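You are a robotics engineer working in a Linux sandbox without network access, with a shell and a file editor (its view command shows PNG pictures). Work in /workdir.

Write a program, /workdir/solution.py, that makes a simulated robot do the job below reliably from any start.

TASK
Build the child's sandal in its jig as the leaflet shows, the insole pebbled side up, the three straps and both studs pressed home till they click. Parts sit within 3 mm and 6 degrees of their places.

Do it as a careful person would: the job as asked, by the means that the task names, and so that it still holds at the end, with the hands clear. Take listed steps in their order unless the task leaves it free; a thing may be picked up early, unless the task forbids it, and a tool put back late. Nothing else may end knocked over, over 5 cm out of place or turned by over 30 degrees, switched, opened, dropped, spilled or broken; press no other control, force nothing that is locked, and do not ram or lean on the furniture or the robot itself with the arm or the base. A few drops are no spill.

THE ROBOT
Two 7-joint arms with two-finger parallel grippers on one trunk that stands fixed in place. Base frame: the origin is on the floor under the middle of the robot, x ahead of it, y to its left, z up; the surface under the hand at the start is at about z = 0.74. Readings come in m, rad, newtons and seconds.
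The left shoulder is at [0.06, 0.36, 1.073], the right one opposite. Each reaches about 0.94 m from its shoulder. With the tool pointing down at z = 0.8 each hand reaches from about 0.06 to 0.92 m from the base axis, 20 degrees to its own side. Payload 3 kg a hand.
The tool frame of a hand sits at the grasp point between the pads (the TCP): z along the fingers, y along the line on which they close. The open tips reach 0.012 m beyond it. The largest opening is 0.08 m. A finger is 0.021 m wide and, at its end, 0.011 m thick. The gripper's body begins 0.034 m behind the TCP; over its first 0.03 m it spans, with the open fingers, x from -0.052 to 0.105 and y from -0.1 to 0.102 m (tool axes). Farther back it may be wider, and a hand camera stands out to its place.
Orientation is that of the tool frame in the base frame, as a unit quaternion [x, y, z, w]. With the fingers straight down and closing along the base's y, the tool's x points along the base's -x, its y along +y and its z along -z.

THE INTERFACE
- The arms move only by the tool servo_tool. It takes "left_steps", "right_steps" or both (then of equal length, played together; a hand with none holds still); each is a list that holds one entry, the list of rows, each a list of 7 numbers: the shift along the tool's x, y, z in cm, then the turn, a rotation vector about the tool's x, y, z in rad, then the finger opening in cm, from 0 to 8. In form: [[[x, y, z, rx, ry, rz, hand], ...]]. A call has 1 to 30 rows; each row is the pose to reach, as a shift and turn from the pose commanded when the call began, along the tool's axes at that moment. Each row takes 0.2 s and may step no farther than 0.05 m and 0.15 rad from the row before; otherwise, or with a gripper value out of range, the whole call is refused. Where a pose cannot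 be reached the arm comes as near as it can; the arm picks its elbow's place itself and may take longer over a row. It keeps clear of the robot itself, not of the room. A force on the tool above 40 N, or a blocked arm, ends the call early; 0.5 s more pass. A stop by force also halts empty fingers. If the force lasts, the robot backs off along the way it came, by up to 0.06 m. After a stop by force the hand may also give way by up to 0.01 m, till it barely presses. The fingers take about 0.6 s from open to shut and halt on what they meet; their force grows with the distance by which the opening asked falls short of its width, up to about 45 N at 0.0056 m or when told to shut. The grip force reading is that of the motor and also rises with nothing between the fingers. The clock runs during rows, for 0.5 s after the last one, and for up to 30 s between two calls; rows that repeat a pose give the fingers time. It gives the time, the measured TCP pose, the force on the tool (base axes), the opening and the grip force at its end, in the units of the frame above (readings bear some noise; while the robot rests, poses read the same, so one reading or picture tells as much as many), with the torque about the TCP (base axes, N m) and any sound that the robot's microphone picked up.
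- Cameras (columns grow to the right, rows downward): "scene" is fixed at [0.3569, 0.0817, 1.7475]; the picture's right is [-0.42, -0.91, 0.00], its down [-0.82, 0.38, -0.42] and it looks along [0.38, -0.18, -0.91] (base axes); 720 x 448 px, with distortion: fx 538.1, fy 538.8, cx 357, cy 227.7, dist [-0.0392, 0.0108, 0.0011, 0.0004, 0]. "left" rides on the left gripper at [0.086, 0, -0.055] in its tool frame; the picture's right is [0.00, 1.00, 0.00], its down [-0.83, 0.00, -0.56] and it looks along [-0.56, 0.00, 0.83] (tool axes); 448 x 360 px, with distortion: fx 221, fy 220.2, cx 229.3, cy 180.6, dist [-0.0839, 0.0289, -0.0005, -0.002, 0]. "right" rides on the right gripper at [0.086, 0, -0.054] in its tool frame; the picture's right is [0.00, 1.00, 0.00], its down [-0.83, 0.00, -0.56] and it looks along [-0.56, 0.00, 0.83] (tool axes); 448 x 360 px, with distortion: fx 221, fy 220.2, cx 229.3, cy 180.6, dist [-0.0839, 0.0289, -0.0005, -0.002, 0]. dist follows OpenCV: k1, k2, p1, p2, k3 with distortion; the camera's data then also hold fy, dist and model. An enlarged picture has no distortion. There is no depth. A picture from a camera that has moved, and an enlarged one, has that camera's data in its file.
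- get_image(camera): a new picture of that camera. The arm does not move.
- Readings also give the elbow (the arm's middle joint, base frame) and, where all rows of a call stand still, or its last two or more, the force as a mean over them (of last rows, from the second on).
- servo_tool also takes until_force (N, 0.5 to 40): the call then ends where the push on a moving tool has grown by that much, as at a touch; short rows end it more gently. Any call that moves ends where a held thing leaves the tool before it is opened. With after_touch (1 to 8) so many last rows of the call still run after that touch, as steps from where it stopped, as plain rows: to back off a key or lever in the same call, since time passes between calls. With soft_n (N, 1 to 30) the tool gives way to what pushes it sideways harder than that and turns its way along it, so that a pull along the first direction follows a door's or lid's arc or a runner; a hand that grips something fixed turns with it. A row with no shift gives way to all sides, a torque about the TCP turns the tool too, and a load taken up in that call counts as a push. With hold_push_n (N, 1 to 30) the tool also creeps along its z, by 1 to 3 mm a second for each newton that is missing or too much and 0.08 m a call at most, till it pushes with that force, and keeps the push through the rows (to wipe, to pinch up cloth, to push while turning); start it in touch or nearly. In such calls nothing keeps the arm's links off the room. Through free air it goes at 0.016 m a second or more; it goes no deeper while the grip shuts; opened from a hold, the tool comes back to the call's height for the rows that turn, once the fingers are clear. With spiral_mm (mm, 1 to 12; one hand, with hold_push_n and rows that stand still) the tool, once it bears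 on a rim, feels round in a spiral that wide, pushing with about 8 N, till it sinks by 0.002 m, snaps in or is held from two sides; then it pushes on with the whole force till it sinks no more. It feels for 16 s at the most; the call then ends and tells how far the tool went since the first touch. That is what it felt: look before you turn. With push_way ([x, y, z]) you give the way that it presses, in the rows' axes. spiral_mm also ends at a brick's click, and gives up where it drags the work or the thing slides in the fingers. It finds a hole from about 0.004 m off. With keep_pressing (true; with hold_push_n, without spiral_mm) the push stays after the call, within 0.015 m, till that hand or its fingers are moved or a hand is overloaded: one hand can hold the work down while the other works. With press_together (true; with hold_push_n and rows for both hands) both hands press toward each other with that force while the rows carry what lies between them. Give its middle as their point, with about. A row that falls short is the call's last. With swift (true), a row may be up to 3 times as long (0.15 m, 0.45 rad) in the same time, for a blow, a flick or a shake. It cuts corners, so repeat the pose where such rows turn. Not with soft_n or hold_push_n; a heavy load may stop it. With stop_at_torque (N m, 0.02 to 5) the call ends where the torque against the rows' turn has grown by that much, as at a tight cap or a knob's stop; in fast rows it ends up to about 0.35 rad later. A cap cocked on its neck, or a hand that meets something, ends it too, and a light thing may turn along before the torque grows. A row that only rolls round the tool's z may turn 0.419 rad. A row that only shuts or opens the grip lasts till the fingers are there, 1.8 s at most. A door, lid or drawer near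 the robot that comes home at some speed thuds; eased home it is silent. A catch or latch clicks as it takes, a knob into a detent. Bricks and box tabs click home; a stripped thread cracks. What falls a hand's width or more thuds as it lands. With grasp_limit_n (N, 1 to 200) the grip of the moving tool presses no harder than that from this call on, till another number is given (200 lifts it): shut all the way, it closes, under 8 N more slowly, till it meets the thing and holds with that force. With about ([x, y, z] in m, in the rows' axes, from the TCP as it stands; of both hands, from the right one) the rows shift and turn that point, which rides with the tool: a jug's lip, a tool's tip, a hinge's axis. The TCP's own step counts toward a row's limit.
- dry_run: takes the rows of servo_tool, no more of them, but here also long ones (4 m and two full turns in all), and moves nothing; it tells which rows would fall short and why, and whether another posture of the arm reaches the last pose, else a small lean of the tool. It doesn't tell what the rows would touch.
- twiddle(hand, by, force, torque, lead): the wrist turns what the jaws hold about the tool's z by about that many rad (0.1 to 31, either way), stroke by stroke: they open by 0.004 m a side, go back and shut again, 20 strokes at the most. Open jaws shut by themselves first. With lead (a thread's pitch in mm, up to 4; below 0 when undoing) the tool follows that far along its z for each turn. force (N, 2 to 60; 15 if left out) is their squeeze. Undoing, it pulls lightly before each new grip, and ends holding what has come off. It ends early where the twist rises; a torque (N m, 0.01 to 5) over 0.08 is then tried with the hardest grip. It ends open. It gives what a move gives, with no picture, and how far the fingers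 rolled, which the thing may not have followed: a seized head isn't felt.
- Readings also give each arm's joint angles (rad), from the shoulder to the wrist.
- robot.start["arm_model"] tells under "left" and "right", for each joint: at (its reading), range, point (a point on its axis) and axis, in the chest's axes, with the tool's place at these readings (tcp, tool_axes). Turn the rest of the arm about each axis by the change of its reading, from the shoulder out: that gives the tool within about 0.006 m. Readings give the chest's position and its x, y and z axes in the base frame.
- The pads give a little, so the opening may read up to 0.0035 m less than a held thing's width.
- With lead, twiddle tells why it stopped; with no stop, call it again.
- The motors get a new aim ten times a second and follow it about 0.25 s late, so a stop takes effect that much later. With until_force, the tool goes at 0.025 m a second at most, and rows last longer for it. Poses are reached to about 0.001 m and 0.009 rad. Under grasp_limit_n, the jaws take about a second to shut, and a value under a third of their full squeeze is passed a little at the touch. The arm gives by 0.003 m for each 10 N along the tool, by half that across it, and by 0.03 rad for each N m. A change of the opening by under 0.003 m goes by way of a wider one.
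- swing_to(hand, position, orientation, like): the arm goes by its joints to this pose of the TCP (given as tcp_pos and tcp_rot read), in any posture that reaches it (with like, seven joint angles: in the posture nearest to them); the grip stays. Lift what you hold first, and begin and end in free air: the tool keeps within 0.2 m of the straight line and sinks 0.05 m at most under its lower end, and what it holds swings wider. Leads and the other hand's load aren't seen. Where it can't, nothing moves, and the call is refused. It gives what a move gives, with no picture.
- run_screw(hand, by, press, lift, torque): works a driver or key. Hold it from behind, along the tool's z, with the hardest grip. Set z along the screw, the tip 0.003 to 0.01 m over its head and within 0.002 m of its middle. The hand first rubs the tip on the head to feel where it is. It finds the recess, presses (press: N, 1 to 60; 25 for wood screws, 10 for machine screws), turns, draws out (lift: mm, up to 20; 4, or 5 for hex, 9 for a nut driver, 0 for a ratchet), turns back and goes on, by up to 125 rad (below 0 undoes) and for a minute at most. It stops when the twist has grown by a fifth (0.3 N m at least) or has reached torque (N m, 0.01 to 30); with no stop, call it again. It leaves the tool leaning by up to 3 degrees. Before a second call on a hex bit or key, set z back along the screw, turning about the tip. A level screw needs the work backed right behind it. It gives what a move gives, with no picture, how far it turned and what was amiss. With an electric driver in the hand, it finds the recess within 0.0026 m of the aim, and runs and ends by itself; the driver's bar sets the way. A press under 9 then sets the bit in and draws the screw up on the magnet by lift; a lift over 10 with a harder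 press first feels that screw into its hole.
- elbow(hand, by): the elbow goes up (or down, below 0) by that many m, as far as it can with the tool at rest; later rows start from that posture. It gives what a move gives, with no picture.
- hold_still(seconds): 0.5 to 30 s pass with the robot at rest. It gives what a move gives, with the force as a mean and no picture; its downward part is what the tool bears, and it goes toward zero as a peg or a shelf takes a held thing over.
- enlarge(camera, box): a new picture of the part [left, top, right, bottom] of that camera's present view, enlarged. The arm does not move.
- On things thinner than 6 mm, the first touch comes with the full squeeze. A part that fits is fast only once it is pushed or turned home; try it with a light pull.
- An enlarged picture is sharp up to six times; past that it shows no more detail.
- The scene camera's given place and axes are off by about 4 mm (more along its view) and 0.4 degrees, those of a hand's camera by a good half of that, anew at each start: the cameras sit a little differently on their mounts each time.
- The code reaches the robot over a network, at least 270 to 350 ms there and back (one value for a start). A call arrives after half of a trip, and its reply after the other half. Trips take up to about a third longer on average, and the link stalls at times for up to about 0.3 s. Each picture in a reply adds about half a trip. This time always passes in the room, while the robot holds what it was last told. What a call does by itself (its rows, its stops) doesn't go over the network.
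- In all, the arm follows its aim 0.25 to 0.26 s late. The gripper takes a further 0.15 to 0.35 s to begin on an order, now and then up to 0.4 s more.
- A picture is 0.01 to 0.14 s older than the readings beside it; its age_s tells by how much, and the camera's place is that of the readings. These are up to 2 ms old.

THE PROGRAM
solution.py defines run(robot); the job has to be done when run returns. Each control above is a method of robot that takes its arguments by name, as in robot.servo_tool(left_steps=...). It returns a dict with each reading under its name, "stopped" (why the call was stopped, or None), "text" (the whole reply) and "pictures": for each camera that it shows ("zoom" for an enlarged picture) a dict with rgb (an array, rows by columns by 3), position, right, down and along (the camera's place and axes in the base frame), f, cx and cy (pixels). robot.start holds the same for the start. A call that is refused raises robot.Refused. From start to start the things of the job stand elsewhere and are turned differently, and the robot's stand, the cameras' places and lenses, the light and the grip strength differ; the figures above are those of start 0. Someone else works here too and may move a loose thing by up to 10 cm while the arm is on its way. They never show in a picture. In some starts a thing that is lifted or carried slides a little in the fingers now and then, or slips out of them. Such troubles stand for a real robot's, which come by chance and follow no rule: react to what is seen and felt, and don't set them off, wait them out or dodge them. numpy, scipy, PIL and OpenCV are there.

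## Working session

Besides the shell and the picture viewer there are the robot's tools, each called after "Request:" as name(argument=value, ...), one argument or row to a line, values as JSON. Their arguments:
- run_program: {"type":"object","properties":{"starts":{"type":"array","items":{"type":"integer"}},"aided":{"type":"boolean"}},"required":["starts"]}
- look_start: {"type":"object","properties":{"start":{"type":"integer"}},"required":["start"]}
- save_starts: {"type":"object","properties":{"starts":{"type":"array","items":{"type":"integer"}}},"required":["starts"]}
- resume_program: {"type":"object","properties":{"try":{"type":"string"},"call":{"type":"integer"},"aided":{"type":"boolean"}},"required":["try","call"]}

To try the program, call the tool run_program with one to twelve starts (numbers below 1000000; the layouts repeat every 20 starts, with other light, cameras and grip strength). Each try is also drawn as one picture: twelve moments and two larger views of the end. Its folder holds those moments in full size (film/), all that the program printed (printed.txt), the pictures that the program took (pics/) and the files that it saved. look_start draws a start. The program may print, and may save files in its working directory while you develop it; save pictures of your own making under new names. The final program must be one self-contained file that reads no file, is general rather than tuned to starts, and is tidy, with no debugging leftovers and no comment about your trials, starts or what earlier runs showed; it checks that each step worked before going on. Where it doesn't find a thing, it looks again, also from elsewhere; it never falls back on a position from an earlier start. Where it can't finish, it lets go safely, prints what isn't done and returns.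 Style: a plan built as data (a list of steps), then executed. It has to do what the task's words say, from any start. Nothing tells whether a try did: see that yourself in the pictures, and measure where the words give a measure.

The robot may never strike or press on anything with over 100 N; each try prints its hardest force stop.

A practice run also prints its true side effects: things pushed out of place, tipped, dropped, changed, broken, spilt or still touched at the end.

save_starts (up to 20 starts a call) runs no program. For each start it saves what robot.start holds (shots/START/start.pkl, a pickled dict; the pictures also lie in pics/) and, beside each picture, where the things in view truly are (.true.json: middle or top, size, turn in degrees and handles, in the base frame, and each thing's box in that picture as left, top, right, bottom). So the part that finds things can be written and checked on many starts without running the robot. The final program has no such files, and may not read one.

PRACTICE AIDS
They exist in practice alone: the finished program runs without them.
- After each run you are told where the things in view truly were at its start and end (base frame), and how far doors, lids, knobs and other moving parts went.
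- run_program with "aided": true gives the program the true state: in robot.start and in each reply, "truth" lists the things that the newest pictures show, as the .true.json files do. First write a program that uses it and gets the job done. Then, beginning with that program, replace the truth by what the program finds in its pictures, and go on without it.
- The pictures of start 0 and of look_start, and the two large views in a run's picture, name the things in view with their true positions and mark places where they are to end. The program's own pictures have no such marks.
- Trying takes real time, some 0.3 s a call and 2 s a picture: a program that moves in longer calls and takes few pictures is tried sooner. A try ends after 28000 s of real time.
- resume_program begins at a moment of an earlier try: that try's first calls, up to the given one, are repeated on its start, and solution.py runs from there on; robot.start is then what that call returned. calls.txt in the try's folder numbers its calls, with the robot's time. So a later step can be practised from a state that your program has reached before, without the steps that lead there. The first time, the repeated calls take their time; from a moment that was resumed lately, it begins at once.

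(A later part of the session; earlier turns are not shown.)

```bash
cd /workdir && cat src/10_geometry.py src/40_arms.py src/50_planning.py
```

```text
"""Builds the child's sandal in its jig, following the leaflet.

The job is the list PLAN at the end of this file. Every part is found by fitting its shape to
pictures from the hand cameras, gripped in a way that suits both where it lies and where it goes,
measured again in the fingers, set in under a force guard and checked before the next step.

Lengths are millimetres, angles degrees unless marked, poses 4 x 4 matrices in the base frame.
"""
import itertools
import re
from dataclasses import dataclass, replace

import cv2
import numpy as np
from scipy import fft, ndimage
from scipy.spatial.transform import Rotation

X, Y, Z = np.eye(3)
TABLE = 740.0
HANDS = ("left", "right")


class Trouble(Exception):
    """A step did not go as expected."""


# ---------------------------------------------------------------- poses

def unit(v):
    return v / (np.linalg.norm(v, axis=-1, keepdims=True) + 1e-12)


def pose(position=(0, 0, 0), rotation=np.eye(3)):
    out = np.eye(4)
    out[:3, :3], out[:3, 3] = rotation, position
    return out


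def shift(x=0.0, y=0.0, z=0.0):
    return pose((x, y, z))


def turn(axis, degrees):
    return pose(rotation=Rotation.from_rotvec(np.multiply(axis, degrees), degrees=True).as_matrix())


def inv(T):
    return np.linalg.inv(T)


def apply(T, points):
    """Moves points by one pose, or by each of a stack of poses."""
    points = np.asarray(points, float)
    if T.ndim == 2:
        return points @ T[:3, :3].T + T[:3, 3]
    return points @ T[:, :3, :3].transpose(0, 2, 1) + T[:, None, :3, 3]


def rotvec(T):
    return Rotation.from_matrix(T[..., :3, :3]).as_rotvec()


def nudge(T, twist, about):
    """Shifts a pose by twist[:3] and turns it by twist[3:] (rad) about a point."""
    R = Rotation.from_rotvec(twist[3:]).as_matrix()
    return pose(about + twist[:3] - R @ about, R) @ T


def angle(a, b):
    return np.degrees(np.arccos(np.clip(np.sum(unit(a) * unit(b), axis=-1), -1, 1)))


def aligned(a, b):
    """The shortest turn that takes direction a to direction b."""
    axis = np.cross(a, b)
    if np.linalg.norm(axis) < 1e-6:
        axis = np.cross(a, X if abs(a[0]) < 0.9 else Y)
    return turn(unit(axis), angle(a, b))


DOWN = turn(Y, 180)


# ---------------------------------------------------------------- arms

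def between(keys, step, spin=6.5):
    """Poses that lead through the keys in steps of at most so many mm and degrees."""
    path = []
    for a, b in zip(keys, keys[1:]):
        move, roll = b[:3, 3] - a[:3, 3], rotvec(b @ inv(a))
        count = int(max(np.linalg.norm(move) / step, np.degrees(np.linalg.norm(roll)) / spin)) + 1
        path += [nudge(a, np.r_[move, roll] * (k + 1) / count, a[:3, 3]) for k in range(count)]


class Arm:
    """One arm's kinematics, worked out for many postures at a time."""

    def __init__(self, model, chest):
        self.zero = np.array(model["at"])
        self.low, self.high = (np.array(model["range"]) + (0.15, -0.15)).T
        self.low[3], self.low[5] = 0.68, -0.1
        self.points = apply(chest, 1000 * np.array(model["point"]))
        self.axes = unit(np.array(model["axis"])) @ chest[:3, :3].T
        self.tool = chest @ pose(1000 * np.array(model["tcp"]), np.array(model["tool_axes"]).T)

    def forward(self, postures):
        """The tool's poses, a point on each joint's axis, and the axes."""
        moved = np.tile(np.eye(4), (len(postures), 1, 1))
        points, axes = [], []
        for point, axis, by in zip(self.points, self.axes, (postures - self.zero).T):
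            points.append(moved[:, :3, :3] @ point + moved[:, :3, 3])
            axes.append(moved[:, :3, :3] @ axis)
            moved[:, :3, :3] = moved[:, :3, :3] @ Rotation.from_rotvec(by[:, None] * axis).as_matrix()
            moved[:, :3, 3] = points[-1] - moved[:, :3, :3] @ point
        return moved @ self.tool, np.stack(points, 1), np.stack(axes, 1)

    def solve(self, targets):
        """Elbow-up postures for tool poses, and the strain of each (infinite if out of reach)."""
        postures = np.tile(self.zero, (len(targets), 1))
        ahead, now = targets[:, :3, 3] - self.points[0], self.tool[:3, 3] - self.points[0]
        bearing = np.arctan2(ahead[:, 1], ahead[:, 0]) - np.arctan2(now[1], now[0])
        postures[:, 0] += bearing * self.axes[0, 2]
        weights = np.array([1, 1, 1, 1, 1, 1, 8.0])
        for _ in range(22):
            tools, points, axes = self.forward(postures)
            error = np.c_[(targets - tools)[:, :3, 3] / 300, rotvec(targets @ inv(tools))]
            slopes = np.concatenate([np.cross(axes, tools[:, None, :3, 3] - points) / 300, axes], 2)
            slopes *= weights[:, None]
            normal = slopes @ slopes.transpose(0, 2, 1) + np.diag([1, 1, 4, 1, 1, 1, 1]) * 2e-3
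            pull = slopes @ error[..., None]
            pull[:, 2, 0] -= 1e-3 * postures[:, 2]
            step = np.linalg.solve(normal, pull)[..., 0]
            postures += weights * step / np.maximum(1, np.abs(step).max(1, keepdims=True) / 0.4)
            postures[:, :6] = np.clip(postures[:, :6], self.low[:6], self.high[:6])
        middle = (self.low[6] + self.high[6]) / 2
        postures[:, 6] = (postures[:, 6] - middle + np.pi) % (2 * np.pi) - np.pi + middle
        spare = np.minimum(postures - self.low, self.high - postures)
        usable = (np.linalg.norm(error, axis=1) < 0.003) & (spare[:, 6] > 0.05)
        usable &= points[:, 5, 2] > TABLE + 130
        usable &= points[:, 6, 1] * np.sign(self.points[0, 1]) > -290
        strain = np.clip(1 - spare / 0.4, 0, 1) ** 2 @ (1, 1, 1, 3, 1, 1, 1)
        return postures, np.where(usable, strain, np.inf)


class Hand:
    """Moves one arm and its fingers, and takes pictures with its camera."""

    def __init__(self, robot, readings, side):
        self.robot, self.readings, self.side = robot, readings, side
        chest = pose(1000 * np.array(readings["chest position"]), np.array(readings["chest axes"]).T)
        self.arm = Arm(readings["arm_model"][side], chest)
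        self.camera = Camera(readings["pictures"][side], self.tool, self.opening)
        self.aim, self.asked = self.tool, 80.0
        self.clicks, self.load = 0, None
        outward = 1 if side == "left" else -1
        self.park = shift(380, 550 * outward, 1000) @ DOWN
        self.halfway = shift(560, 200 * outward, 950) @ DOWN

    @property
    def tool(self):
        return pose(1000 * np.array(self.readings[self.side + "_tcp_pos"]),
                    Rotation.from_quat(self.readings[self.side + "_tcp_rot"]).as_matrix())

    @property
    def opening(self):
        return 1000 * self.readings[self.side + "_opening"]

    @property
    def force(self):
        return np.array(self.readings[self.side + "_ft_force"])

    @property
    def torque(self):
        return 1000 * np.array(self.readings[self.side + "_wrist_torque"])

    @property
    def posture(self):
        return np.array(self.readings[self.side + "_joint angles"])

    def call(self, control, **arguments):
        reply = getattr(self.robot, control)(**arguments)
        self.readings.update(reply)
        self.clicks += len(re.findall(r"heard:.*(?:snap|click)", reply["text"]))
        return reply

    def follow(self, path, **options):
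        """Plays poses as rows. Gives the reason if it was stopped on the way."""
        while len(path):
            relative = inv(self.aim) @ path[:30]
            rows = np.c_[relative[:, :3, 3] / 10, rotvec(relative), np.full(len(relative), self.asked / 10)]
            count = np.cumprod(np.linalg.norm(rows[:, 3:6], axis=1) < 2.0).sum()
            stopped = self.call("servo_tool", **{self.side + "_steps": [rows[:count].tolist()]},
                                **options)["stopped"]
            if stopped:
                way = between([self.aim, *path[:count]], 0.1)
                self.aim = way[np.linalg.norm((way - self.tool)[:, :3, 3], axis=1).argmin()]
                return stopped
            self.aim, path = path[count - 1], path[count:]
        return None

    def move(self, *keys, step=20.0):
        """Goes through the poses along straight lines, in free air."""
        stopped = self.follow(between([self.aim, *keys], step))
        if stopped:
            raise Trouble(f"the {self.side} hand was stopped ({stopped})")

    def swing(self, target, posture):
        """Goes by the joints, so that the arm ends in a known posture. Tells whether it could."""
        try:
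            stopped = self.call("swing_to", hand=self.side, like=posture.tolist(),
                                position=(target[:3, 3] / 1000).tolist(),
                                orientation=Rotation.from_matrix(target[:3, :3]).as_quat().tolist())["stopped"]
        except self.robot.Refused:
            return False
        self.aim = self.tool if stopped else target
        if stopped:
            raise Trouble(f"the {self.side} hand was stopped ({stopped})")
        if self.load:
            self.call("hold_still", seconds=0.5)
        return True

    def feel(self, target, force, step=0.6):
        """Goes slowly toward a pose till it meets that force. Tells whether it did."""
        return bool(self.follow(between([self.aim, target], step), until_force=force))

    def set_fingers(self, opening, **options):
        self.asked = float(np.clip(opening, 0, 80))
        self.follow(np.array([self.aim] * 2), **options)

    def look(self, point=None, radius=None):
        """A picture of a ball in the base frame, or of the whole view."""
        camera = self.camera
        corners = np.array([(0, 0), camera.size])
        if point is not None:
            local = apply(inv(self.tool @ camera.stated_mount), point)
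            half = max(30, camera.f * radius * np.linalg.norm(local) / local[2] ** 2)
            half = np.minimum(half * camera.size / camera.size[1], camera.size / 2)
            middle = np.clip(camera.f * local[:2] / local[2] + camera.middle, half, camera.size - half)
            corners = np.array([middle - half, middle + half])
        reply = self.call("enlarge", camera=self.side, box=corners.astype(int).ravel().tolist())
        return View(camera, reply["pictures"]["zoom"], self.tool, self.opening)


# ---------------------------------------------------------------- room for the hand

# Boxes (low corner, high corner, spacing of test points) in the tool frame. For a finger, y
# counts outward from the face of its pad.
TIP = 12.0
FINGER = (((-9, 0, -6), (9, 13, TIP), 3.5), ((-11, 7, -15), (11, 20, -6), 5),
          ((-11, 11, -34), (11, 25.5, -15), 6))
BODY = (((-22, -102, -60), (22, 102, -34), 9), ((-32, -102, -145), (32, 102, -60), 13),
        ((-52, -17, -82), (-29, 17, -45), 9), ((60, -15, -90), (109, 15, -50), 9),
        ((-18, 44, -34), (18, 80, -25), 9), ((-18, -80, -34), (18, -44, -25), 9),
        ((-55, -55, -260), (55, 55, -100), 30))


def skin(boxes):
    """Points on the faces of boxes, but for those that face the wrist."""
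    points = []
    for low, high, spacing in boxes:
        ticks = [np.linspace(a, b, int((b - a) / spacing) + 2) for a, b in zip(low, high)]
        grid = np.stack(np.meshgrid(*ticks), -1).reshape(-1, 3)
        points.append(grid[(grid[:, :2] == low[:2]).any(1) | (grid == high).any(1)])
    return np.vstack(points)


FINGER_SKIN, BODY_SKIN = skin(FINGER), skin(BODY)


def finger_points(width, gap):
    """Points of the room that the fingers sweep as they close by gap each on that width."""
    one = FINGER_SKIN + np.outer(width / 2 + gap * (FINGER_SKIN[:, 1] > 5), Y)
    return np.vstack([one, one * (1, -1, 1)])


def fits_in_hand(points, width):
    """Whether points in the tool frame stay out of the hand when the pads are that far apart."""
    folded = np.c_[points[:, 0], np.abs(points[:, 1]) - width / 2 - 2, points[:, 2]]
    return not any(((p > np.subtract(low, room)) & (p < np.add(high, room))).all(1).any()
                   for p, boxes, room in ((folded, FINGER, 0), (points, BODY, 3))
                   for low, high, _ in boxes)


class Relief:
    """A height map of the bench with some (mesh, pose) things on it, in 1 mm cells. `snags` are
    tool poses at which a grasp failed although the map showed room for it."""
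    CORNER, SIZE = np.array([150, -750]), (1100, 1500)

    def __init__(self, things, snags):
        heights = np.full(self.SIZE, TABLE, np.float32)
        tris = np.vstack([np.zeros((0, 3, 3))] + [apply(at, m.points)[m.faces] for m, at in things])
        tris = tris[np.argsort(tris[..., 2].max(1))]
        cells = np.rint(tris[..., :2] - self.CORNER).astype(np.int32)[..., ::-1].copy()
        for corners, top in zip(cells, tris[..., 2].max(1).tolist()):
            cv2.fillConvexPoly(heights, corners, top)
        self.maps, self.snags = {0: heights}, snags

    def grown(self, margin):
        if margin not in self.maps:
            disc = cv2.getStructuringElement(cv2.MORPH_ELLIPSE if margin < 8 else cv2.MORPH_RECT,
                                             (2 * margin + 1,) * 2)
            self.maps[margin] = cv2.dilate(self.maps[0], disc)
        return self.maps[margin]

    def headroom(self, poses, points, margin):
        """For each pose, how far the points stay above all that lies within margin of them."""
        room = [np.zeros(0)]
        for first in range(0, len(poses), 500):
            world = apply(poses[first:first + 500], points)
            cells = np.clip(world[..., :2] - self.CORNER + 0.5, 0, np.subtract(self.SIZE, 1)).astype(int)
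            room.append((world[..., 2] - self.grown(margin)[cells[..., 0], cells[..., 1]]).min(1))
        return np.concatenate(room)


# ---------------------------------------------------------------- grasps

@dataclass
class Grasp:
    """A tool pose in a thing's own frame, the width between the pads, their skew against the
    thing's faces, how poor a hold it is, how awkward it is for setting the thing in, and how
    much the width may change as the thing turns between the pads."""
    tool: np.ndarray
    width: float
    skew: float = 0.0
    cost: float = 0.0
    awkward: float = 0.0
    slack: float = 0.0

    def holds(self, opening):
        return max(self.width - 4.5 - self.slack, 0.8) < opening < self.width + 2.5 + self.slack


LEANS, HALF_ROUND = range(-50, 51, 10), range(-90, 91, 10)
ALL_ROUND, FINELY_ROUND = range(-180, 180, 10), range(-180, 180, 5)
ACROSS_X, ACROSS_Y, ACROSS_Z = [turn(Z, 90)], [np.eye(4)], [turn(X, 90)]
EITHER_WAY = [np.eye(4), turn(Z, 180)]


def pinches(point, frames, width, bites, leans=LEANS, skews=(0,), cost=0.0, awkward=0.0):
    """Grasps round a point. The pads close along the y of a frame, and the hand leans about that
    line or is skewed out of square. `bites` maps how far the tips go past the point to a cost."""
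    grasps = []
    for frame, bite, lean, skew in itertools.product(frames, bites, leans, skews):
        anchor = (-4.5 * np.clip(np.sin(np.radians(2 * lean)) * 1.5, -1, 1), 0,
                  TIP - bite - width / 2 * abs(np.sin(np.radians(skew))))
        tool = pose(point) @ frame @ DOWN @ turn(Y, lean) @ turn(X, skew) @ pose(np.negative(anchor))
        grasps.append(Grasp(tool, width, skew, cost + bites[bite] + abs(skew) / 2.5, awkward))
    return grasps


def insert_grasps(frames, width, **options):
    return pinches((0, 0, INSERT / 2), frames, width, {5.5: 0, 3.3: 1, 0.6: 3}, HALF_ROUND, **options)


def face_grasps(rim, leans=(0,)):
    """For an insert that stands on its edge: by its two faces, near the top."""
    return pinches((0, rim - 4, INSERT / 2), [turn(X, -90)], INSERT, {4: 0, 1: 2}, leans, cost=2, awkward=30)


def arch_grasps(name):
    """By the edges of the band at or beside its crown, or by one leg."""
    height, width = POST_FOOT[name] - 4.5, BAND_WIDTH[name]
    crown = pinches((0, 0, height), ACROSS_X, width, {11: 0, 7: 2}, skews=(0, 6, -6, 12, -12))
    beside = [pinches((0, y, height - y * y / 110), ACROSS_X, width, {10: 0, 6: 2}, cost=abs(y) / 4,
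                      awkward=10 * (abs(y) > 10)) for y in (-18, -8, 8, 18)]
    legs = [pinches((x, HALF_SPAN[name], z), EITHER_WAY, 3.6, {6: 0, 3: 1}, FINELY_ROUND, cost=3, awkward=10)
            for x in (-3, 3) for z in (2, -3)]
    return sum(beside + legs, crown)


def stud_grasps(width):
    return [*pinches((0, 0, 4.5), ACROSS_Y, width, {6: 0, 3.7: 0.3, 2: 1.3, 1: 2}, FINELY_ROUND),
            *pinches((0, 0, 6), ACROSS_Z, 13, {4: 0}, (0,), cost=4, awkward=30)]


GRASPS = {
    "sole": pinches((-18, 3.95, 9), EITHER_WAY, 58.3, {6: 0, 1: 2}),
    "insole": pinches((-18, 3.95, 3.6), EITHER_WAY, 50.3, {5.2: 0, 2.9: 1, 0.3: 3}),
    "cushion": [*insert_grasps(ACROSS_X, 30, skews=(0, 5, -5, 8, -8)),
                *insert_grasps(ACROSS_Y, 46, cost=0.5)],
    "shank": [*insert_grasps(ACROSS_Y, 16), *insert_grasps(ACROSS_X, 56, cost=1.5),
              *face_grasps(8, LEANS)],
    "ring": [*insert_grasps(ACROSS_Y, 31.1), *face_grasps(15.5)],
    "core": [*insert_grasps(ACROSS_Y, 17), *face_grasps(8.5)],
    "toe strap": arch_grasps("toe strap"),
    "instep strap": arch_grasps("instep strap"),
    "heel strap": [*pinches((0, 0, 24), EITHER_WAY, 65.8, {9: 0}, ALL_ROUND),
                   *pinches((3, 0, 30), EITHER_WAY, 65.8, {4: 1.5}, ALL_ROUND),
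                   *pinches((0, 31, 24), EITHER_WAY, 3.8, {9: 2}, ALL_ROUND, awkward=3),
                   *pinches((0, -31, 24), EITHER_WAY, 3.8, {9: 2}, ALL_ROUND, awkward=3)],
    "pink stud": stud_grasps(19),
    "yellow stud": stud_grasps(22),
}
GRASPS = {name: [g for g in grasps
                 if fits_in_hand(apply(inv(g.tool), KINDS[name].mesh.cloud), g.width)]
          for name, grasps in GRASPS.items()}
PICK_GAP, TIGHT_GAPS = 4.0, (4.0, 2.0, 1.2)
LONG_PARTS = ("sole", "insole")


def rough_grasps(name, at):
    """Grasps good enough to lift a thing out of a tight spot: wherever pads that come from above
    would meet it on two opposite sides."""
    mesh, grasps = KINDS[name].mesh, []
    for yaw, lean, skew in itertools.product(range(0, 180, 10), range(-45, 46, 15), (0, 15, -15)):
        frame = pose(apply(at, mesh.centre)) @ turn(Z, yaw) @ DOWN @ turn(Y, lean) @ turn(X, skew)
        frame = inv(at) @ frame
        cloud = apply(inv(frame), mesh.cloud)
        for x in np.linspace(-1, 1, 9) * min(0.45 * np.ptp(cloud[:, 0]), 50):
            strip = cloud[np.abs(cloud[:, 0] - x) < 9]
            low, high = strip[:, 1].min(initial=99), strip[:, 1].max(initial=-99)
            inner = strip[np.abs(strip[:, 0] - x) < 7]
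            sides = [inner[np.abs(inner[:, 1] - y) < 0.6] for y in (low, high)]
            if high - low > 76 or not all(map(len, sides)):
                continue
            first, second = (np.array([side[:, 0].mean(), side[:, 2].min()]) for side in sides)
            askew = np.linalg.norm(first - second) / (high - low)
            for bite, cost in ((6.5, 0), (4, 1), (2, 3)) if askew < 0.6 else ():
                tool = shift(x, (low + high) / 2, max(first[1], second[1]) + bite - TIP)
                if fits_in_hand(cloud[:600] - tool[:3, 3], high - low):
                    cost += 6 * askew + (abs(first[0] - x) + abs(second[0] - x)) / 5 + abs(x) / 12
                    grasps += [Grasp(frame @ tool @ spin, np.ceil(high - low), cost=cost, slack=5)
                               for spin in EITHER_WAY]
    return grasps


class Access:
    """How well each hand can hold a thing at one pose: `cost` by hand, twin and grasp, and `lift`,
    how far above that pose the fingers must let go. More lift than `proud` rules a grasp out.
    `best` is the cost with the best twin; `flush` is the same with no lift at all."""

    def __init__(self, hands, relief, grasps, poses, gap, proud=0.0):
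        self.poses = poses
        self.tools = poses[:, None] @ np.array([g.tool for g in grasps])
        tilt = angle(self.tools[..., :3, 2], -Z)
        cost = np.where(tilt < 62, (tilt / 25) ** 2 + [g.cost / 2 for g in grasps], np.inf)
        for snag in relief.snags:
            turned = np.linalg.norm(rotvec((inv(snag) @ self.tools).reshape(-1, 4, 4)), axis=1)
            near = np.linalg.norm((self.tools - snag)[..., :3, 3], axis=-1) < 25
            cost += 6 * near * np.exp(-(turned.reshape(cost.shape) / 0.45) ** 2)
        self.lift = np.zeros(cost.shape)
        widths = np.array([g.width for g in grasps])
        margin = max(0, int(gap / 2))
        for width in np.unique(widths):
            live, fingers = np.isfinite(cost) & (widths == width), finger_points(width, gap)
            self.lift[live] = np.maximum(0.4 - relief.headroom(self.tools[live], fingers, margin), 0)
            live &= self.lift <= proud + 0.01
            tight = -relief.headroom(self.tools[live], fingers, 5) - self.lift[live]
            cost[live] += np.clip(tight, 0, 3) / 3
        live = np.isfinite(cost) & (self.lift <= proud + 0.01)
        body = relief.headroom(self.tools[live], BODY_SKIN, 3 if 0 < gap < PICK_GAP else 7)
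        self.lift[live] = np.maximum(self.lift[live], (1.5 if 0 < gap < PICK_GAP else 3) - body)
        cost += np.where(self.lift <= proud + 0.01, self.lift / 8, np.inf)
        live = np.isfinite(cost)
        self.cost = np.array([cost] * len(hands))
        for number, hand in enumerate(hands):
            if live.any():
                self.cost[number][live] += hand.arm.solve(self.tools[live])[1]

    @property
    def best(self):
        return self.cost.min(1)

    @property
    def flush(self):
        return np.where(self.lift > 0.01, np.inf, self.cost).min(1)


@dataclass
class Carry:
    """One pick and one put. The grasp is in the frame of the thing as it was found, and `goal` is
    the look-alike of the asked pose that suits the arm. The fingers open by `gap` on each side."""
    hand: Hand
    grasp: Grasp
    goal: np.ndarray
    final: bool
    gap: float = PICK_GAP


def join(hands, grasps, at, pick, put, final):
    """The best carry from one Access to another."""
    hand, grasp = np.unravel_index(np.argmin(pick.best + put.best), pick.best.shape)
    first, second = pick.cost[hand, :, grasp].argmin(), put.cost[hand, :, grasp].argmin()
    twin = inv(at) @ pick.poses[first]
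    return Carry(hands[hand], replace(grasps[grasp], tool=twin @ grasps[grasp].tool),
                 put.poses[second] @ inv(twin), final)


REGRASP_COST, DROP = 5.0, 9.0


def plan_carry(hands, relief, name, at, goal, proud, resting_poses):
    """The first carry on the best way to the goal, by way of resting poses where that is needed."""
    grasps, twins = GRASPS[name], KINDS[name].twins()
    rolled = turn(Z, 0 if KINDS[name].turns else np.degrees(np.arctan2(at[2, 1], at[2, 0])))
    pick = Access(hands, relief, grasps, at @ rolled @ twins, PICK_GAP)
    put = Access(hands, relief, grasps, goal @ twins, 0, proud)
    put.cost += [grasp.awkward for grasp in grasps]
    direct = (pick.best + put.best).min()
    if direct > REGRASP_COST + 2 and np.isfinite(pick.best.min() + put.best.min()):
        stops = [Access(hands, relief, grasps, rest @ twins, PICK_GAP, DROP) for rest in resting_poses()]
        for stop in stops:
            stop.cost += stop.lift / 2
        arrive, leave = (np.array([getattr(stop, cost) for stop in stops]).reshape(-1, put.best.size)
                         for cost in ("best", "flush"))
        onward = (leave + put.best.ravel()).min(1)
        for _ in range(2):
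            onward = np.minimum(onward, [((arrive + row).min(1) + onward).min() + REGRASP_COST
                                         for row in leave])
        total = (arrive + pick.best.ravel()).min(1) + REGRASP_COST + onward
        if total.min(initial=np.inf) < direct:
            return join(hands, grasps, at, pick, stops[total.argmin()], False)
    return join(hands, grasps, at, pick, put, True) if np.isfinite(direct) else None


def plan_removal(hands, relief, name, at, spots):
    """The best carry that takes a thing to one of the spots and lets go of it as level as it can."""
    kind = KINDS[name]
    grasps = [replace(grasp, tool=twin @ grasp.tool, cost=grasp.cost - 2)
              for twin in kind.twins(step=30) for grasp in GRASPS[name]] + rough_grasps(name, at)
    righting = rotvec(aligned(at[:3, 2] * (np.sign(at[2, 2]) if kind.flips else 1), Z))
    tilt, rests, slants = np.degrees(np.linalg.norm(righting)), [], []
    for by in np.unique(np.minimum((0, 35, 55, 70), tilt)):
        attitude = turn(unit(righting), by) @ pose(rotation=at[:3, :3])
        rests += rest_at(kind, relief, spots, attitude, 45 if name in LONG_PARTS else 360)
        slants += [tilt - by] * (len(rests) - len(slants))
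    for gap in TIGHT_GAPS if rests else ():
        costs = Access(hands, relief, grasps, at[None], gap).best.min(0)
        order = np.argsort(costs)[:np.isfinite(costs).sum()]
        some = [grasps[k] for k in {*order[:30], *order[::len(order) // 120 + 1]}]
        if some:
            pick = Access(hands, relief, some, at[None], gap)
            put = Access(hands, relief, some, np.array(rests), PICK_GAP, DROP)
            put.cost += put.lift / 2 + np.clip(np.array(slants)[:, None] - 20, 0, 90) / 4
            if np.isfinite((pick.best + put.best).min()):
                return replace(join(hands, some, at, pick, put, False), gap=gap)
    return None


def rest_at(kind, relief, spots, attitude, swing=360):
    """Poses in which a thing stands on one of the spots in that attitude, facing various ways."""
    poses = np.array([pose(spot) @ turn(Z, yaw) @ attitude @ pose(-kind.mesh.centre)
                      for spot in spots for yaw in range(0, swing, 45)]).reshape(-1, 4, 4)
    poses[:, 2, 3] -= relief.headroom(poses, np.vstack([kind.mesh.points, kind.mesh.cloud]), 0)
    return list(poses)
```

```bash
cd /workdir && cat src/30_vision.py
```

```text
# ---------------------------------------------------------------- pictures

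# Colours as segments in (log red/green, log blue/green), balanced on the grey of the fingers.
COLOURS = {
    "grey": ((-0.03, 0.0), (0.03, -0.08)), "mat": ((-0.12, -0.09), (-0.26, -0.17)),
    "wood": ((0.12, -0.19), (0.34, -0.52)), "yellow": ((0.06, -0.55), (0.2, -1.6)),
    "blue": ((-0.17, 0.16), (-0.5, 0.42)), "purple": ((0.16, 0.3), (0.5, 0.75)),
    "green": ((-0.32, -0.36), (-0.7, -0.8)), "orange": ((0.36, -0.38), (0.8, -0.95)),
    "teal": ((-0.28, 0.03), (-1.2, 0.1)), "pink": ((0.22, 0.1), (0.65, 0.2)),
    "red": ((0.6, -0.1), (1.3, -0.3)), "beige": ((0.04, -0.2), (0.08, -0.3)),
    "dusk": ((0.08, -0.04), (0.16, -0.08)),
}


def colour_gaps(logs):
    """How far each pixel, given as the logarithms of its channels, is from each of the colours."""
    hue, gaps = (logs[..., ::2] - logs[..., 1:2]).astype(np.float32), []
    for a, b in np.array(list(COLOURS.values()), np.float32):
        t = np.clip((hue - a) @ (b - a) / np.sum((b - a) ** 2), 0, 1)
        gaps.append(cv2.magnitude(*cv2.split(hue - a - t[..., None] * (b - a))))
    return np.array(gaps)


def camera_pose(picture):
    axes = np.array([picture["right"], picture["down"], picture["along"]]).T
    return pose(1000 * np.array(picture["position"]), Rotation.from_matrix(axes).as_matrix())


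class Camera:
    """A hand camera: its lens, its stated mount, the measured error of that, and its white."""

    def __init__(self, picture, tool, opening):
        self.f, self.middle = picture["f"], np.array([picture["cx"], picture["cy"]])
        self.size = np.array(picture["rgb"].shape[1::-1])
        self.mounts, self.error = [], np.eye(4)
        view = View(self, picture, tool, opening)
        spots = [(10, side * (opening / 2 + 18 + d), -15 - 1.5 * d)
                 for side in (1, -1) for d in np.linspace(-2, 2, 9)]
        self.white = np.median(sample(view.rgb, view.project(apply(tool, spots))), 0) + 8.0

    def balance(self, views, points):
        """Takes the white from points on the jig's plate, a steadier grey than the fingers'."""
        seen = [sample(view.rgb, view.project(points))[view.unhidden(points, ())] for view in views]
        self.white = (np.median(np.vstack(seen), 0) + 8.0) * (0.86, 0.84, 0.85)

    @property
    def stated_mount(self):
        mean = np.mean(self.mounts, 0)
        return pose(mean[:3, 3], Rotation.from_matrix(mean[:3, :3]).as_matrix())


def sample(image, pixels):
    pixels = np.asarray(pixels, np.float32)
    flat = pixels.reshape(-1, pixels.shape[-2], 2)
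    values = cv2.remap(image, flat[..., 0], flat[..., 1], cv2.INTER_LINEAR,
                       borderMode=cv2.BORDER_REPLICATE)
    return values.reshape(pixels.shape[:-1] + image.shape[2:])


class View:
    """One picture without distortion, and where it was taken from."""

    def __init__(self, camera, picture, tool, opening):
        self.camera, self.stated = camera, camera_pose(picture)
        camera.mounts.append(inv(tool) @ self.stated)
        self.tool = self.stated @ inv(camera.stated_mount)
        self.f, self.middle = picture["f"], np.array([picture["cx"], picture["cy"]])
        self.rgb, self.fingers, self.masks = picture["rgb"], finger_mesh(opening), {}
        self.size = np.array(self.rgb.shape[1::-1])
        if picture.get("dist") is not None:
            lens, ideal = (np.array([[self.f, 0, self.middle[0]], [0, fy, self.middle[1]], Z])
                           for fy in (picture["fy"], self.f))
            self.rgb = cv2.undistort(self.rgb, lens, np.array(picture["dist"], float), None, ideal)
        self.lab = cv2.cvtColor(self.rgb.astype(np.float32) / 255, cv2.COLOR_RGB2Lab)

    @property
    def pose(self):
        return self.stated @ self.camera.error

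    @property
    def eye(self):
        return self.pose[:3, 3]

    def project(self, points):
        local = apply(inv(self.pose), points)
        return local[..., :2] / np.maximum(local[..., 2:], 1) * self.f + self.middle

    def inside(self, pixels, margin=0.0):
        return ((pixels >= margin) & (pixels <= self.size - 1 - margin)).all(-1)

    def beside(self, things):
        """The part of the picture that is clear of these (mesh, pose) things."""
        free = np.ones(self.rgb.shape[:2], np.uint8)
        for mesh, at in things:
            corners = apply(at, mesh.points)
            ahead = apply(inv(self.pose), corners)[:, 2] > 20
            pixels = np.rint(self.project(corners)).astype(np.int32)
            for face in pixels[mesh.faces[ahead[mesh.faces].all(1)]]:
                cv2.fillConvexPoly(free, face, 0)
        return cv2.erode(free, np.ones((5, 5), np.uint8)) > 0

    def mask(self, colour, lenient=False):
        """Where the picture has this colour; for "open", where the fingers leave it free."""
        if not self.masks:
            smooth = cv2.GaussianBlur(self.rgb, (3, 3), 0.6)
            logs, clipped = np.log((smooth + 8.0) / self.camera.white), smooth > 245
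            gaps = colour_gaps(logs)
            nearest, light = gaps.argmin(0), logs.mean(-1)
            found = {name: nearest == k for k, name in enumerate(COLOURS)}
            found["blue"] |= clipped[..., 2] & (logs[..., 0] < logs[..., 1] - 0.1)
            found["black"] = (found["grey"] | found["dusk"]) & (light < -0.25)
            found["paper"] = (found["grey"] | found["beige"]) & (light > 0.3)
            found["grey"] = found["grey"] & (light > -0.9)
            found["steel"] = found["grey"] | found["paper"] | found["dusk"] & (light > 0.3)
            found["open"] = self.beside([(self.fingers, self.tool)])
            gaps = np.minimum(gaps, colour_gaps(logs + 0.2 * clipped))
            close = {name: gap < 0.14 for name, gap in zip(COLOURS, gaps)}
            close["black"], close["steel"] = close["grey"] & (light < 0), close["grey"] & (light > -0.9)
            self.masks = {name: (mask, mask | close.get(name, False)) for name, mask in found.items()}
        return self.masks[colour][lenient].astype(np.float32)

    def unhidden(self, points, others):
        """Which points are in the picture and not behind the fingers or the (mesh, pose) others."""
        seen = self.inside(self.project(points), 3)
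        for mesh, at in [(self.fingers, self.tool), *others]:
            back = inv(at)
            seen[seen] = ~mesh.hides(apply(back, self.eye), apply(back, points[seen]), 2.2)
        return seen


# ---------------------------------------------------------------- fitting shapes to pictures

@dataclass
class Edges:
    """Points of a shape's edges, each with the line in one picture that it should lie on."""
    view: View
    points: np.ndarray
    targets: np.ndarray
    normals: np.ndarray
    found: np.ndarray
    outline: np.ndarray
    share: float

    def misfit(self, at):
        """Distances from the lines, and their slopes for moves of the point and the camera."""
        view, world = self.view, apply(at, self.points)
        local = apply(inv(view.pose), world)
        error = np.sum((view.project(world) - self.targets) * self.normals, 1)
        slope = np.c_[self.normals, -np.sum(self.normals * local[:, :2], 1) / local[:, 2]]
        return (error * local[:, 2] / view.f, world, slope @ view.pose[:3, :3].T,
                -np.c_[slope, np.cross(local, slope)])


def pixel_size(view, point):
    return apply(inv(view.pose), point)[2] / view.f


def match_edges(view, kind, at, reach, others):
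    """Looks across each visible edge of the shape, as far as reach, for an edge in the picture."""
    mesh = kind.mesh
    pixel = pixel_size(view, apply(at, mesh.centre))
    points, along, outward = mesh.contours(apply(inv(at), view.eye), max(mesh.radius / 45, pixel))
    wanted = outward.any(1) | (pixel < 1) | kind.flat
    keep = wanted.copy()
    keep[keep] = view.unhidden(apply(at, points[keep]), others)
    if pixel <= 0 or keep.sum() < 8:
        return None
    points, along, outward = points[keep], along[keep], outward[keep]
    pixels, ahead, out = (view.project(apply(at, points + 0.1 * d)) for d in (0, along, outward))
    tangent = unit(ahead - pixels)
    normal = np.c_[tangent[:, 1], -tangent[:, 0]]
    normal *= np.where(np.sum((out - pixels) * normal, 1) < 0, -1, 1)[:, None]

    span = np.clip(reach / pixel, 1.5, 60)
    steps = np.arange(-span - 4, span + 4.1, 0.5)
    line = pixels[:, None] + normal[:, None] * steps[:, None]
    side = tangent[:, None] * min(1.5, 0.5 / pixel)
    profile = sum(sample(view.lab, line + k * side) for k in (-1, 0, 1)) / 3
    slope = 2 * np.linalg.norm(ndimage.gaussian_filter1d(profile, 1.4, 1, order=1), axis=2)
    leaves = -8 * ndimage.gaussian_filter1d(sample(view.mask(kind.colour), line), 3, 1, order=1)
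    peak = (slope > np.roll(slope, 1, 1)) & (slope >= np.roll(slope, -1, 1))
    peak &= (np.abs(steps) <= span) & view.inside(line, 2) & (slope > 1.3)
    score = peak * np.minimum(slope, 8) * np.exp(-(steps / span) ** 2)
    score = score * (0.2 + np.clip(leaves, 0, 1) * outward.any(1)[:, None])
    best, rows = np.maximum(score.argmax(1), 1), np.arange(len(score))
    a, b, c = (slope[rows, best + k] for k in (-1, 0, 1))
    offset = steps[best] + np.clip(0.25 * (a - c) / np.minimum(a - 2 * b + c, -1e-6), -0.5, 0.5)
    return Edges(view, points, pixels + normal * offset[:, None], normal, score.max(1) > 0,
                 outward.any(1), keep.sum() / wanted.sum())


@dataclass
class Fit:
    """A pose, and how well each picture bears it out (0 to 1, None where it is not seen)."""
    pose: np.ndarray
    grades: list

    @property
    def grade(self):
        grades = [g for g in self.grades if g is not None]
        if len(grades) < min(2, len(self.grades)):
            return sum(grades) / 3
        return (np.mean(grades) + min(grades)) / 2

    @property
    def level(self):
        return abs(self.pose[2, 2]) > 0.9999

    @property
    def merit(self):
        """The grade, with a bonus for lying level and right side up."""
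        return self.grade + 0.04 * self.level + 0.02 * self.pose[2, 2]


LOOSE, LEVEL = (20, 20, 20, 30, 30, 30), (20, 20, 10, 0.005, 0.005, 20)
SLIDING = (20, 20, 0.002, 0.005, 0.005, 20)
COARSE, FINE = (8, 5, 3, 2, 1.2, 0.8, 0.6), (3, 2, 1.2, 0.8, 0.6)
MOUNT_DOUBT = np.array([2.5, 2.5, 2.5, 0.004, 0.004, 0.004])


def refine(kind, start, views, others=(), doubt=LOOSE, reaches=COARSE, camera=None):
    """Fits a pose to the edges in the views. `doubt` is how far off the start may be along and
    about the base axes. With a camera, the error of its mount is fitted as well."""
    at, centre = start, kind.mesh.centre
    stiffness = np.r_[doubt[:3], np.radians(doubt[3:]), MOUNT_DOUBT] ** -2.0
    for reach in reaches:
        matches = [match_edges(view, kind, at, reach, others) for view in views]
        for _ in range(3):
            about = apply(at, centre)
            strayed = np.r_[about - apply(start, centre), rotvec(at @ inv(start)), np.zeros(6)]
            if camera:
                strayed[6:] = np.r_[camera.error[:3, 3], rotvec(camera.error)]
            normal, pull = np.diag(stiffness), stiffness * strayed
            for edges in filter(None, matches):
                error, world, slope, lens = edges.misfit(at)
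                pixel = pixel_size(edges.view, about)
                jacobian = np.c_[slope, np.cross(world - about, slope),
                                 lens * (edges.view.camera is camera)]
                weight = edges.found / (1 + (error / max(reach / 3, pixel / 2)) ** 2)
                weight *= 40 / max(len(error), 80) / (0.1 ** 2 + (pixel / 3) ** 2)
                normal += jacobian.T @ (jacobian * weight[:, None])
                pull += jacobian.T @ (weight * error)
            step = -np.linalg.solve(normal, pull)
            at = nudge(at, step[:6], about)
            if camera:
                camera.error = camera.error @ nudge(np.eye(4), step[6:], np.zeros(3))
    return Fit(at, [agreement(view, kind, at, others) for view in views])


def agreement(view, kind, at, others=()):
    """The share of the outline that lies on edges, times the share of the surface in colour."""
    edges = match_edges(view, kind, at, 1.5, others)
    cloud = kind.mesh.cloud[:500]
    cloud = apply(at, cloud[~kind.mesh.hides(apply(inv(at), view.eye), cloud)])
    cloud = cloud[view.unhidden(cloud, others)]
    if edges is None or edges.outline.sum() < 12 or edges.share < 0.2 or len(cloud) < 10:
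        return None
    tolerance = 0.35 + 0.6 * pixel_size(view, apply(at, kind.mesh.centre))
    on_edge = edges.found * np.exp(-(edges.misfit(at)[0] / tolerance) ** 2)
    coloured = sample(view.mask(kind.colour, True), view.project(cloud)).mean()
    return float(np.average(on_edge, weights=edges.outline + 0.3) * min(1, coloured / 0.7)
                 * min(1, 0.4 + 1.5 * edges.share))


def attitudes(kind, tumbled):
    """Orientations to try: standing or lying as usual, or tumbled any way."""
    ups = [Z]
    if tumbled and not kind.flat:
        for tilt in range(15, 91 if kind.flips else 181, 15):
            count = max(1, round(18 * np.sin(np.radians(tilt))))
            ups += [apply(turn(Z, 360 * k / count) @ turn(X, tilt), Z) for k in range(count)]
    step = 15 if len(ups) > 1 else 5
    swing = kind.swing // kind.turns if kind.turns else 1
    spins = [turn(Z, a) for a in range(-swing, swing, step)]
    return (np.array(spins)[:, None] @ np.array([aligned(up, Z) for up in ups])).reshape(-1, 4, 4)


def silhouette_search(kind, views, near, tumbled, count):
    """The poses near a point whose silhouettes best fill the thing's colour in all the views."""
    mesh, size = kind.mesh, 56
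    cell = mesh.radius / 12
    turned = attitudes(kind, tumbled)
    clouds = apply(turned, mesh.cloud[:1200] - mesh.centre).astype(np.float32)
    grid = np.stack(np.meshgrid(np.arange(size), np.arange(size)), -1) - size / 2
    scores = []
    for view in views:
        distance, frame = np.linalg.norm(near - view.eye), aligned(Z, near - view.eye)[:3, :3]
        pixels = view.project(near + cell * grid @ frame[:, :2].T)
        blur = max(0.3, 0.4 * cell / abs(pixel_size(view, near)))
        mask = sample(cv2.GaussianBlur(view.mask(kind.colour), (0, 0), blur), pixels)
        known = sample(view.mask("open"), pixels) * view.inside(pixels)
        local = clouds @ frame.astype(np.float32)
        cells = np.rint(local[..., :2] / (cell * (1 + local[..., 2:] / distance))).astype(int)
        stamps = np.zeros((len(turned), size, size), np.uint8)
        stamps[np.arange(len(turned))[:, None], cells[..., 1] + size // 2,
               cells[..., 0] + size // 2] = 1
        rings = cv2.dilate(stamps.reshape(-1, size), np.ones((5, 5), np.uint8))
        rings = rings.reshape(stamps.shape) - stamps
        kernels = sum(sign * k / k.sum((1, 2), np.float32, keepdims=True)
                      for sign, k in ((np.float32(1), stamps), (np.float32(-1), rings)))
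        spectrum = fft.rfft2(fft.ifftshift(mask * known + 0.3 * (1 - known)).astype(np.float32))
        scores.append((fft.irfft2(np.conj(fft.rfft2(kernels)) * spectrum), frame, distance))

    across = cell * np.arange(-13, 14)
    hopeful = np.argsort(-sum(s.max((1, 2)) for s, _, _ in scores))[:150]
    ranked = []
    for k in hopeful:
        lowest = apply(turned[k], mesh.points - mesh.centre)[:, 2].min()
        heights = TABLE + np.array([0] if kind.flat else [0, 8, 17, 26, 34]) - lowest - near[2]
        moves = np.stack(np.meshgrid(across, across, heights), -1).reshape(-1, 3)
        total = 0
        for score, frame, distance in scores:
            local = moves @ frame
            total += sample(score[k], local[:, :2] / (cell * (1 + local[:, 2:] / distance))
                            + size / 2)
        best = np.argmax(total)
        ranked.append((total[best] / len(views),
                       pose(near + moves[best]) @ turned[k] @ pose(-mesh.centre)))
    distinct = []
    for score, at in sorted(ranked, key=lambda item: -item[0]):
        if len(distinct) < count and all(mismatch(kind, at, b)[1] > 25 for _, b in distinct):
            distinct.append((score, at))
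    return distinct


def mismatch(kind, a, b):
    """How far apart two poses of a thing are, in position and in angle, allowing for symmetry."""
    twins = b @ kind.twins(step=360)
    if kind.turns:
        turned = np.degrees(np.linalg.norm(rotvec(inv(a) @ twins), axis=1)).min()
    else:
        turned = angle(a[:3, 2], twins[:, :3, 2]).min()
    return np.linalg.norm(apply(a, kind.mesh.centre) - apply(b, kind.mesh.centre)), turned


def fit_at_rest(kind, start, views, others=(), reaches=COARSE):
    """Refines the pose of a thing on the bench. It counts as level unless a tilt fits better."""
    if kind.flat:
        return refine(kind, start, views, others, SLIDING, [3 * r for r in reaches[:3]] + [*FINE])
    fit = refine(kind, start, views, others, LOOSE, reaches)
    for at, steps in ((fit.pose, FINE), (start, reaches)):
        up = at[:3, 2] * (np.sign(at[2, 2]) if kind.flips else 1)
        if angle(up, Z) < 35 and not fit.level:
            upright = nudge(at, np.r_[0, 0, 0, rotvec(aligned(up, Z))], apply(at, kind.mesh.centre))
            fit = best_of(fit, refine(kind, upright, views, others, LEVEL, steps))
    return fit


def best_of(*fits):
    return max(fits, key=lambda fit: fit.merit)


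def recognise(kind, views, near, others=(), tumbled=False):
    """The best fit of a thing lying near a point, without a guess at how it is turned."""
    starts = silhouette_search(kind, views, near, tumbled, 5 if tumbled else 2)
    return best_of(*(fit_at_rest(kind, at, views, others) for _, at in starts))


def likely_spots(kind, views, covered, count=6):
    """Places where the views show a patch of a thing's colour and size, but for the parts of the
    pictures that are covered by the given (mesh, pose) things."""
    cell, mesh = 3.0, kind.mesh
    height, width = TABLE + 8 + (mesh.centre[2] - mesh.cloud[:, 2].min()), mesh.radius / cell
    grid = np.stack(np.meshgrid(np.arange(250, 1100, cell), np.arange(-750, 750, cell), [height],
                                indexing="ij"), -1)[:, :, 0]
    votes, voters = 0.0, 0.0
    for view in views:
        pixels = view.project(grid)
        known = sample(view.mask("open"), pixels) * view.inside(pixels)
        coloured = known * sample(view.mask(kind.colour) * view.beside(covered), pixels)
        labels = ndimage.label(ndimage.binary_opening(coloured > 0.5))[0]
        too_large = np.bincount(labels.ravel()) > 8 * (width + 2) ** 2
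        too_large[0] = False
        votes = votes + coloured * ~ndimage.binary_dilation(too_large[labels], iterations=2)
        voters = voters + known
    share = votes / (voters + 1)
    patch = ndimage.gaussian_filter(share, 0.45 * width) - ndimage.gaussian_filter(share, width)
    patch *= np.hypot(grid[..., 0], grid[..., 1] / 2) < 1030
    peaks = np.argwhere((patch == ndimage.maximum_filter(patch, int(1.5 * width))) & (patch > 0.01))
    return [grid[i, j] for i, j in peaks[np.argsort(-patch[tuple(peaks.T)])[:count]]]
```

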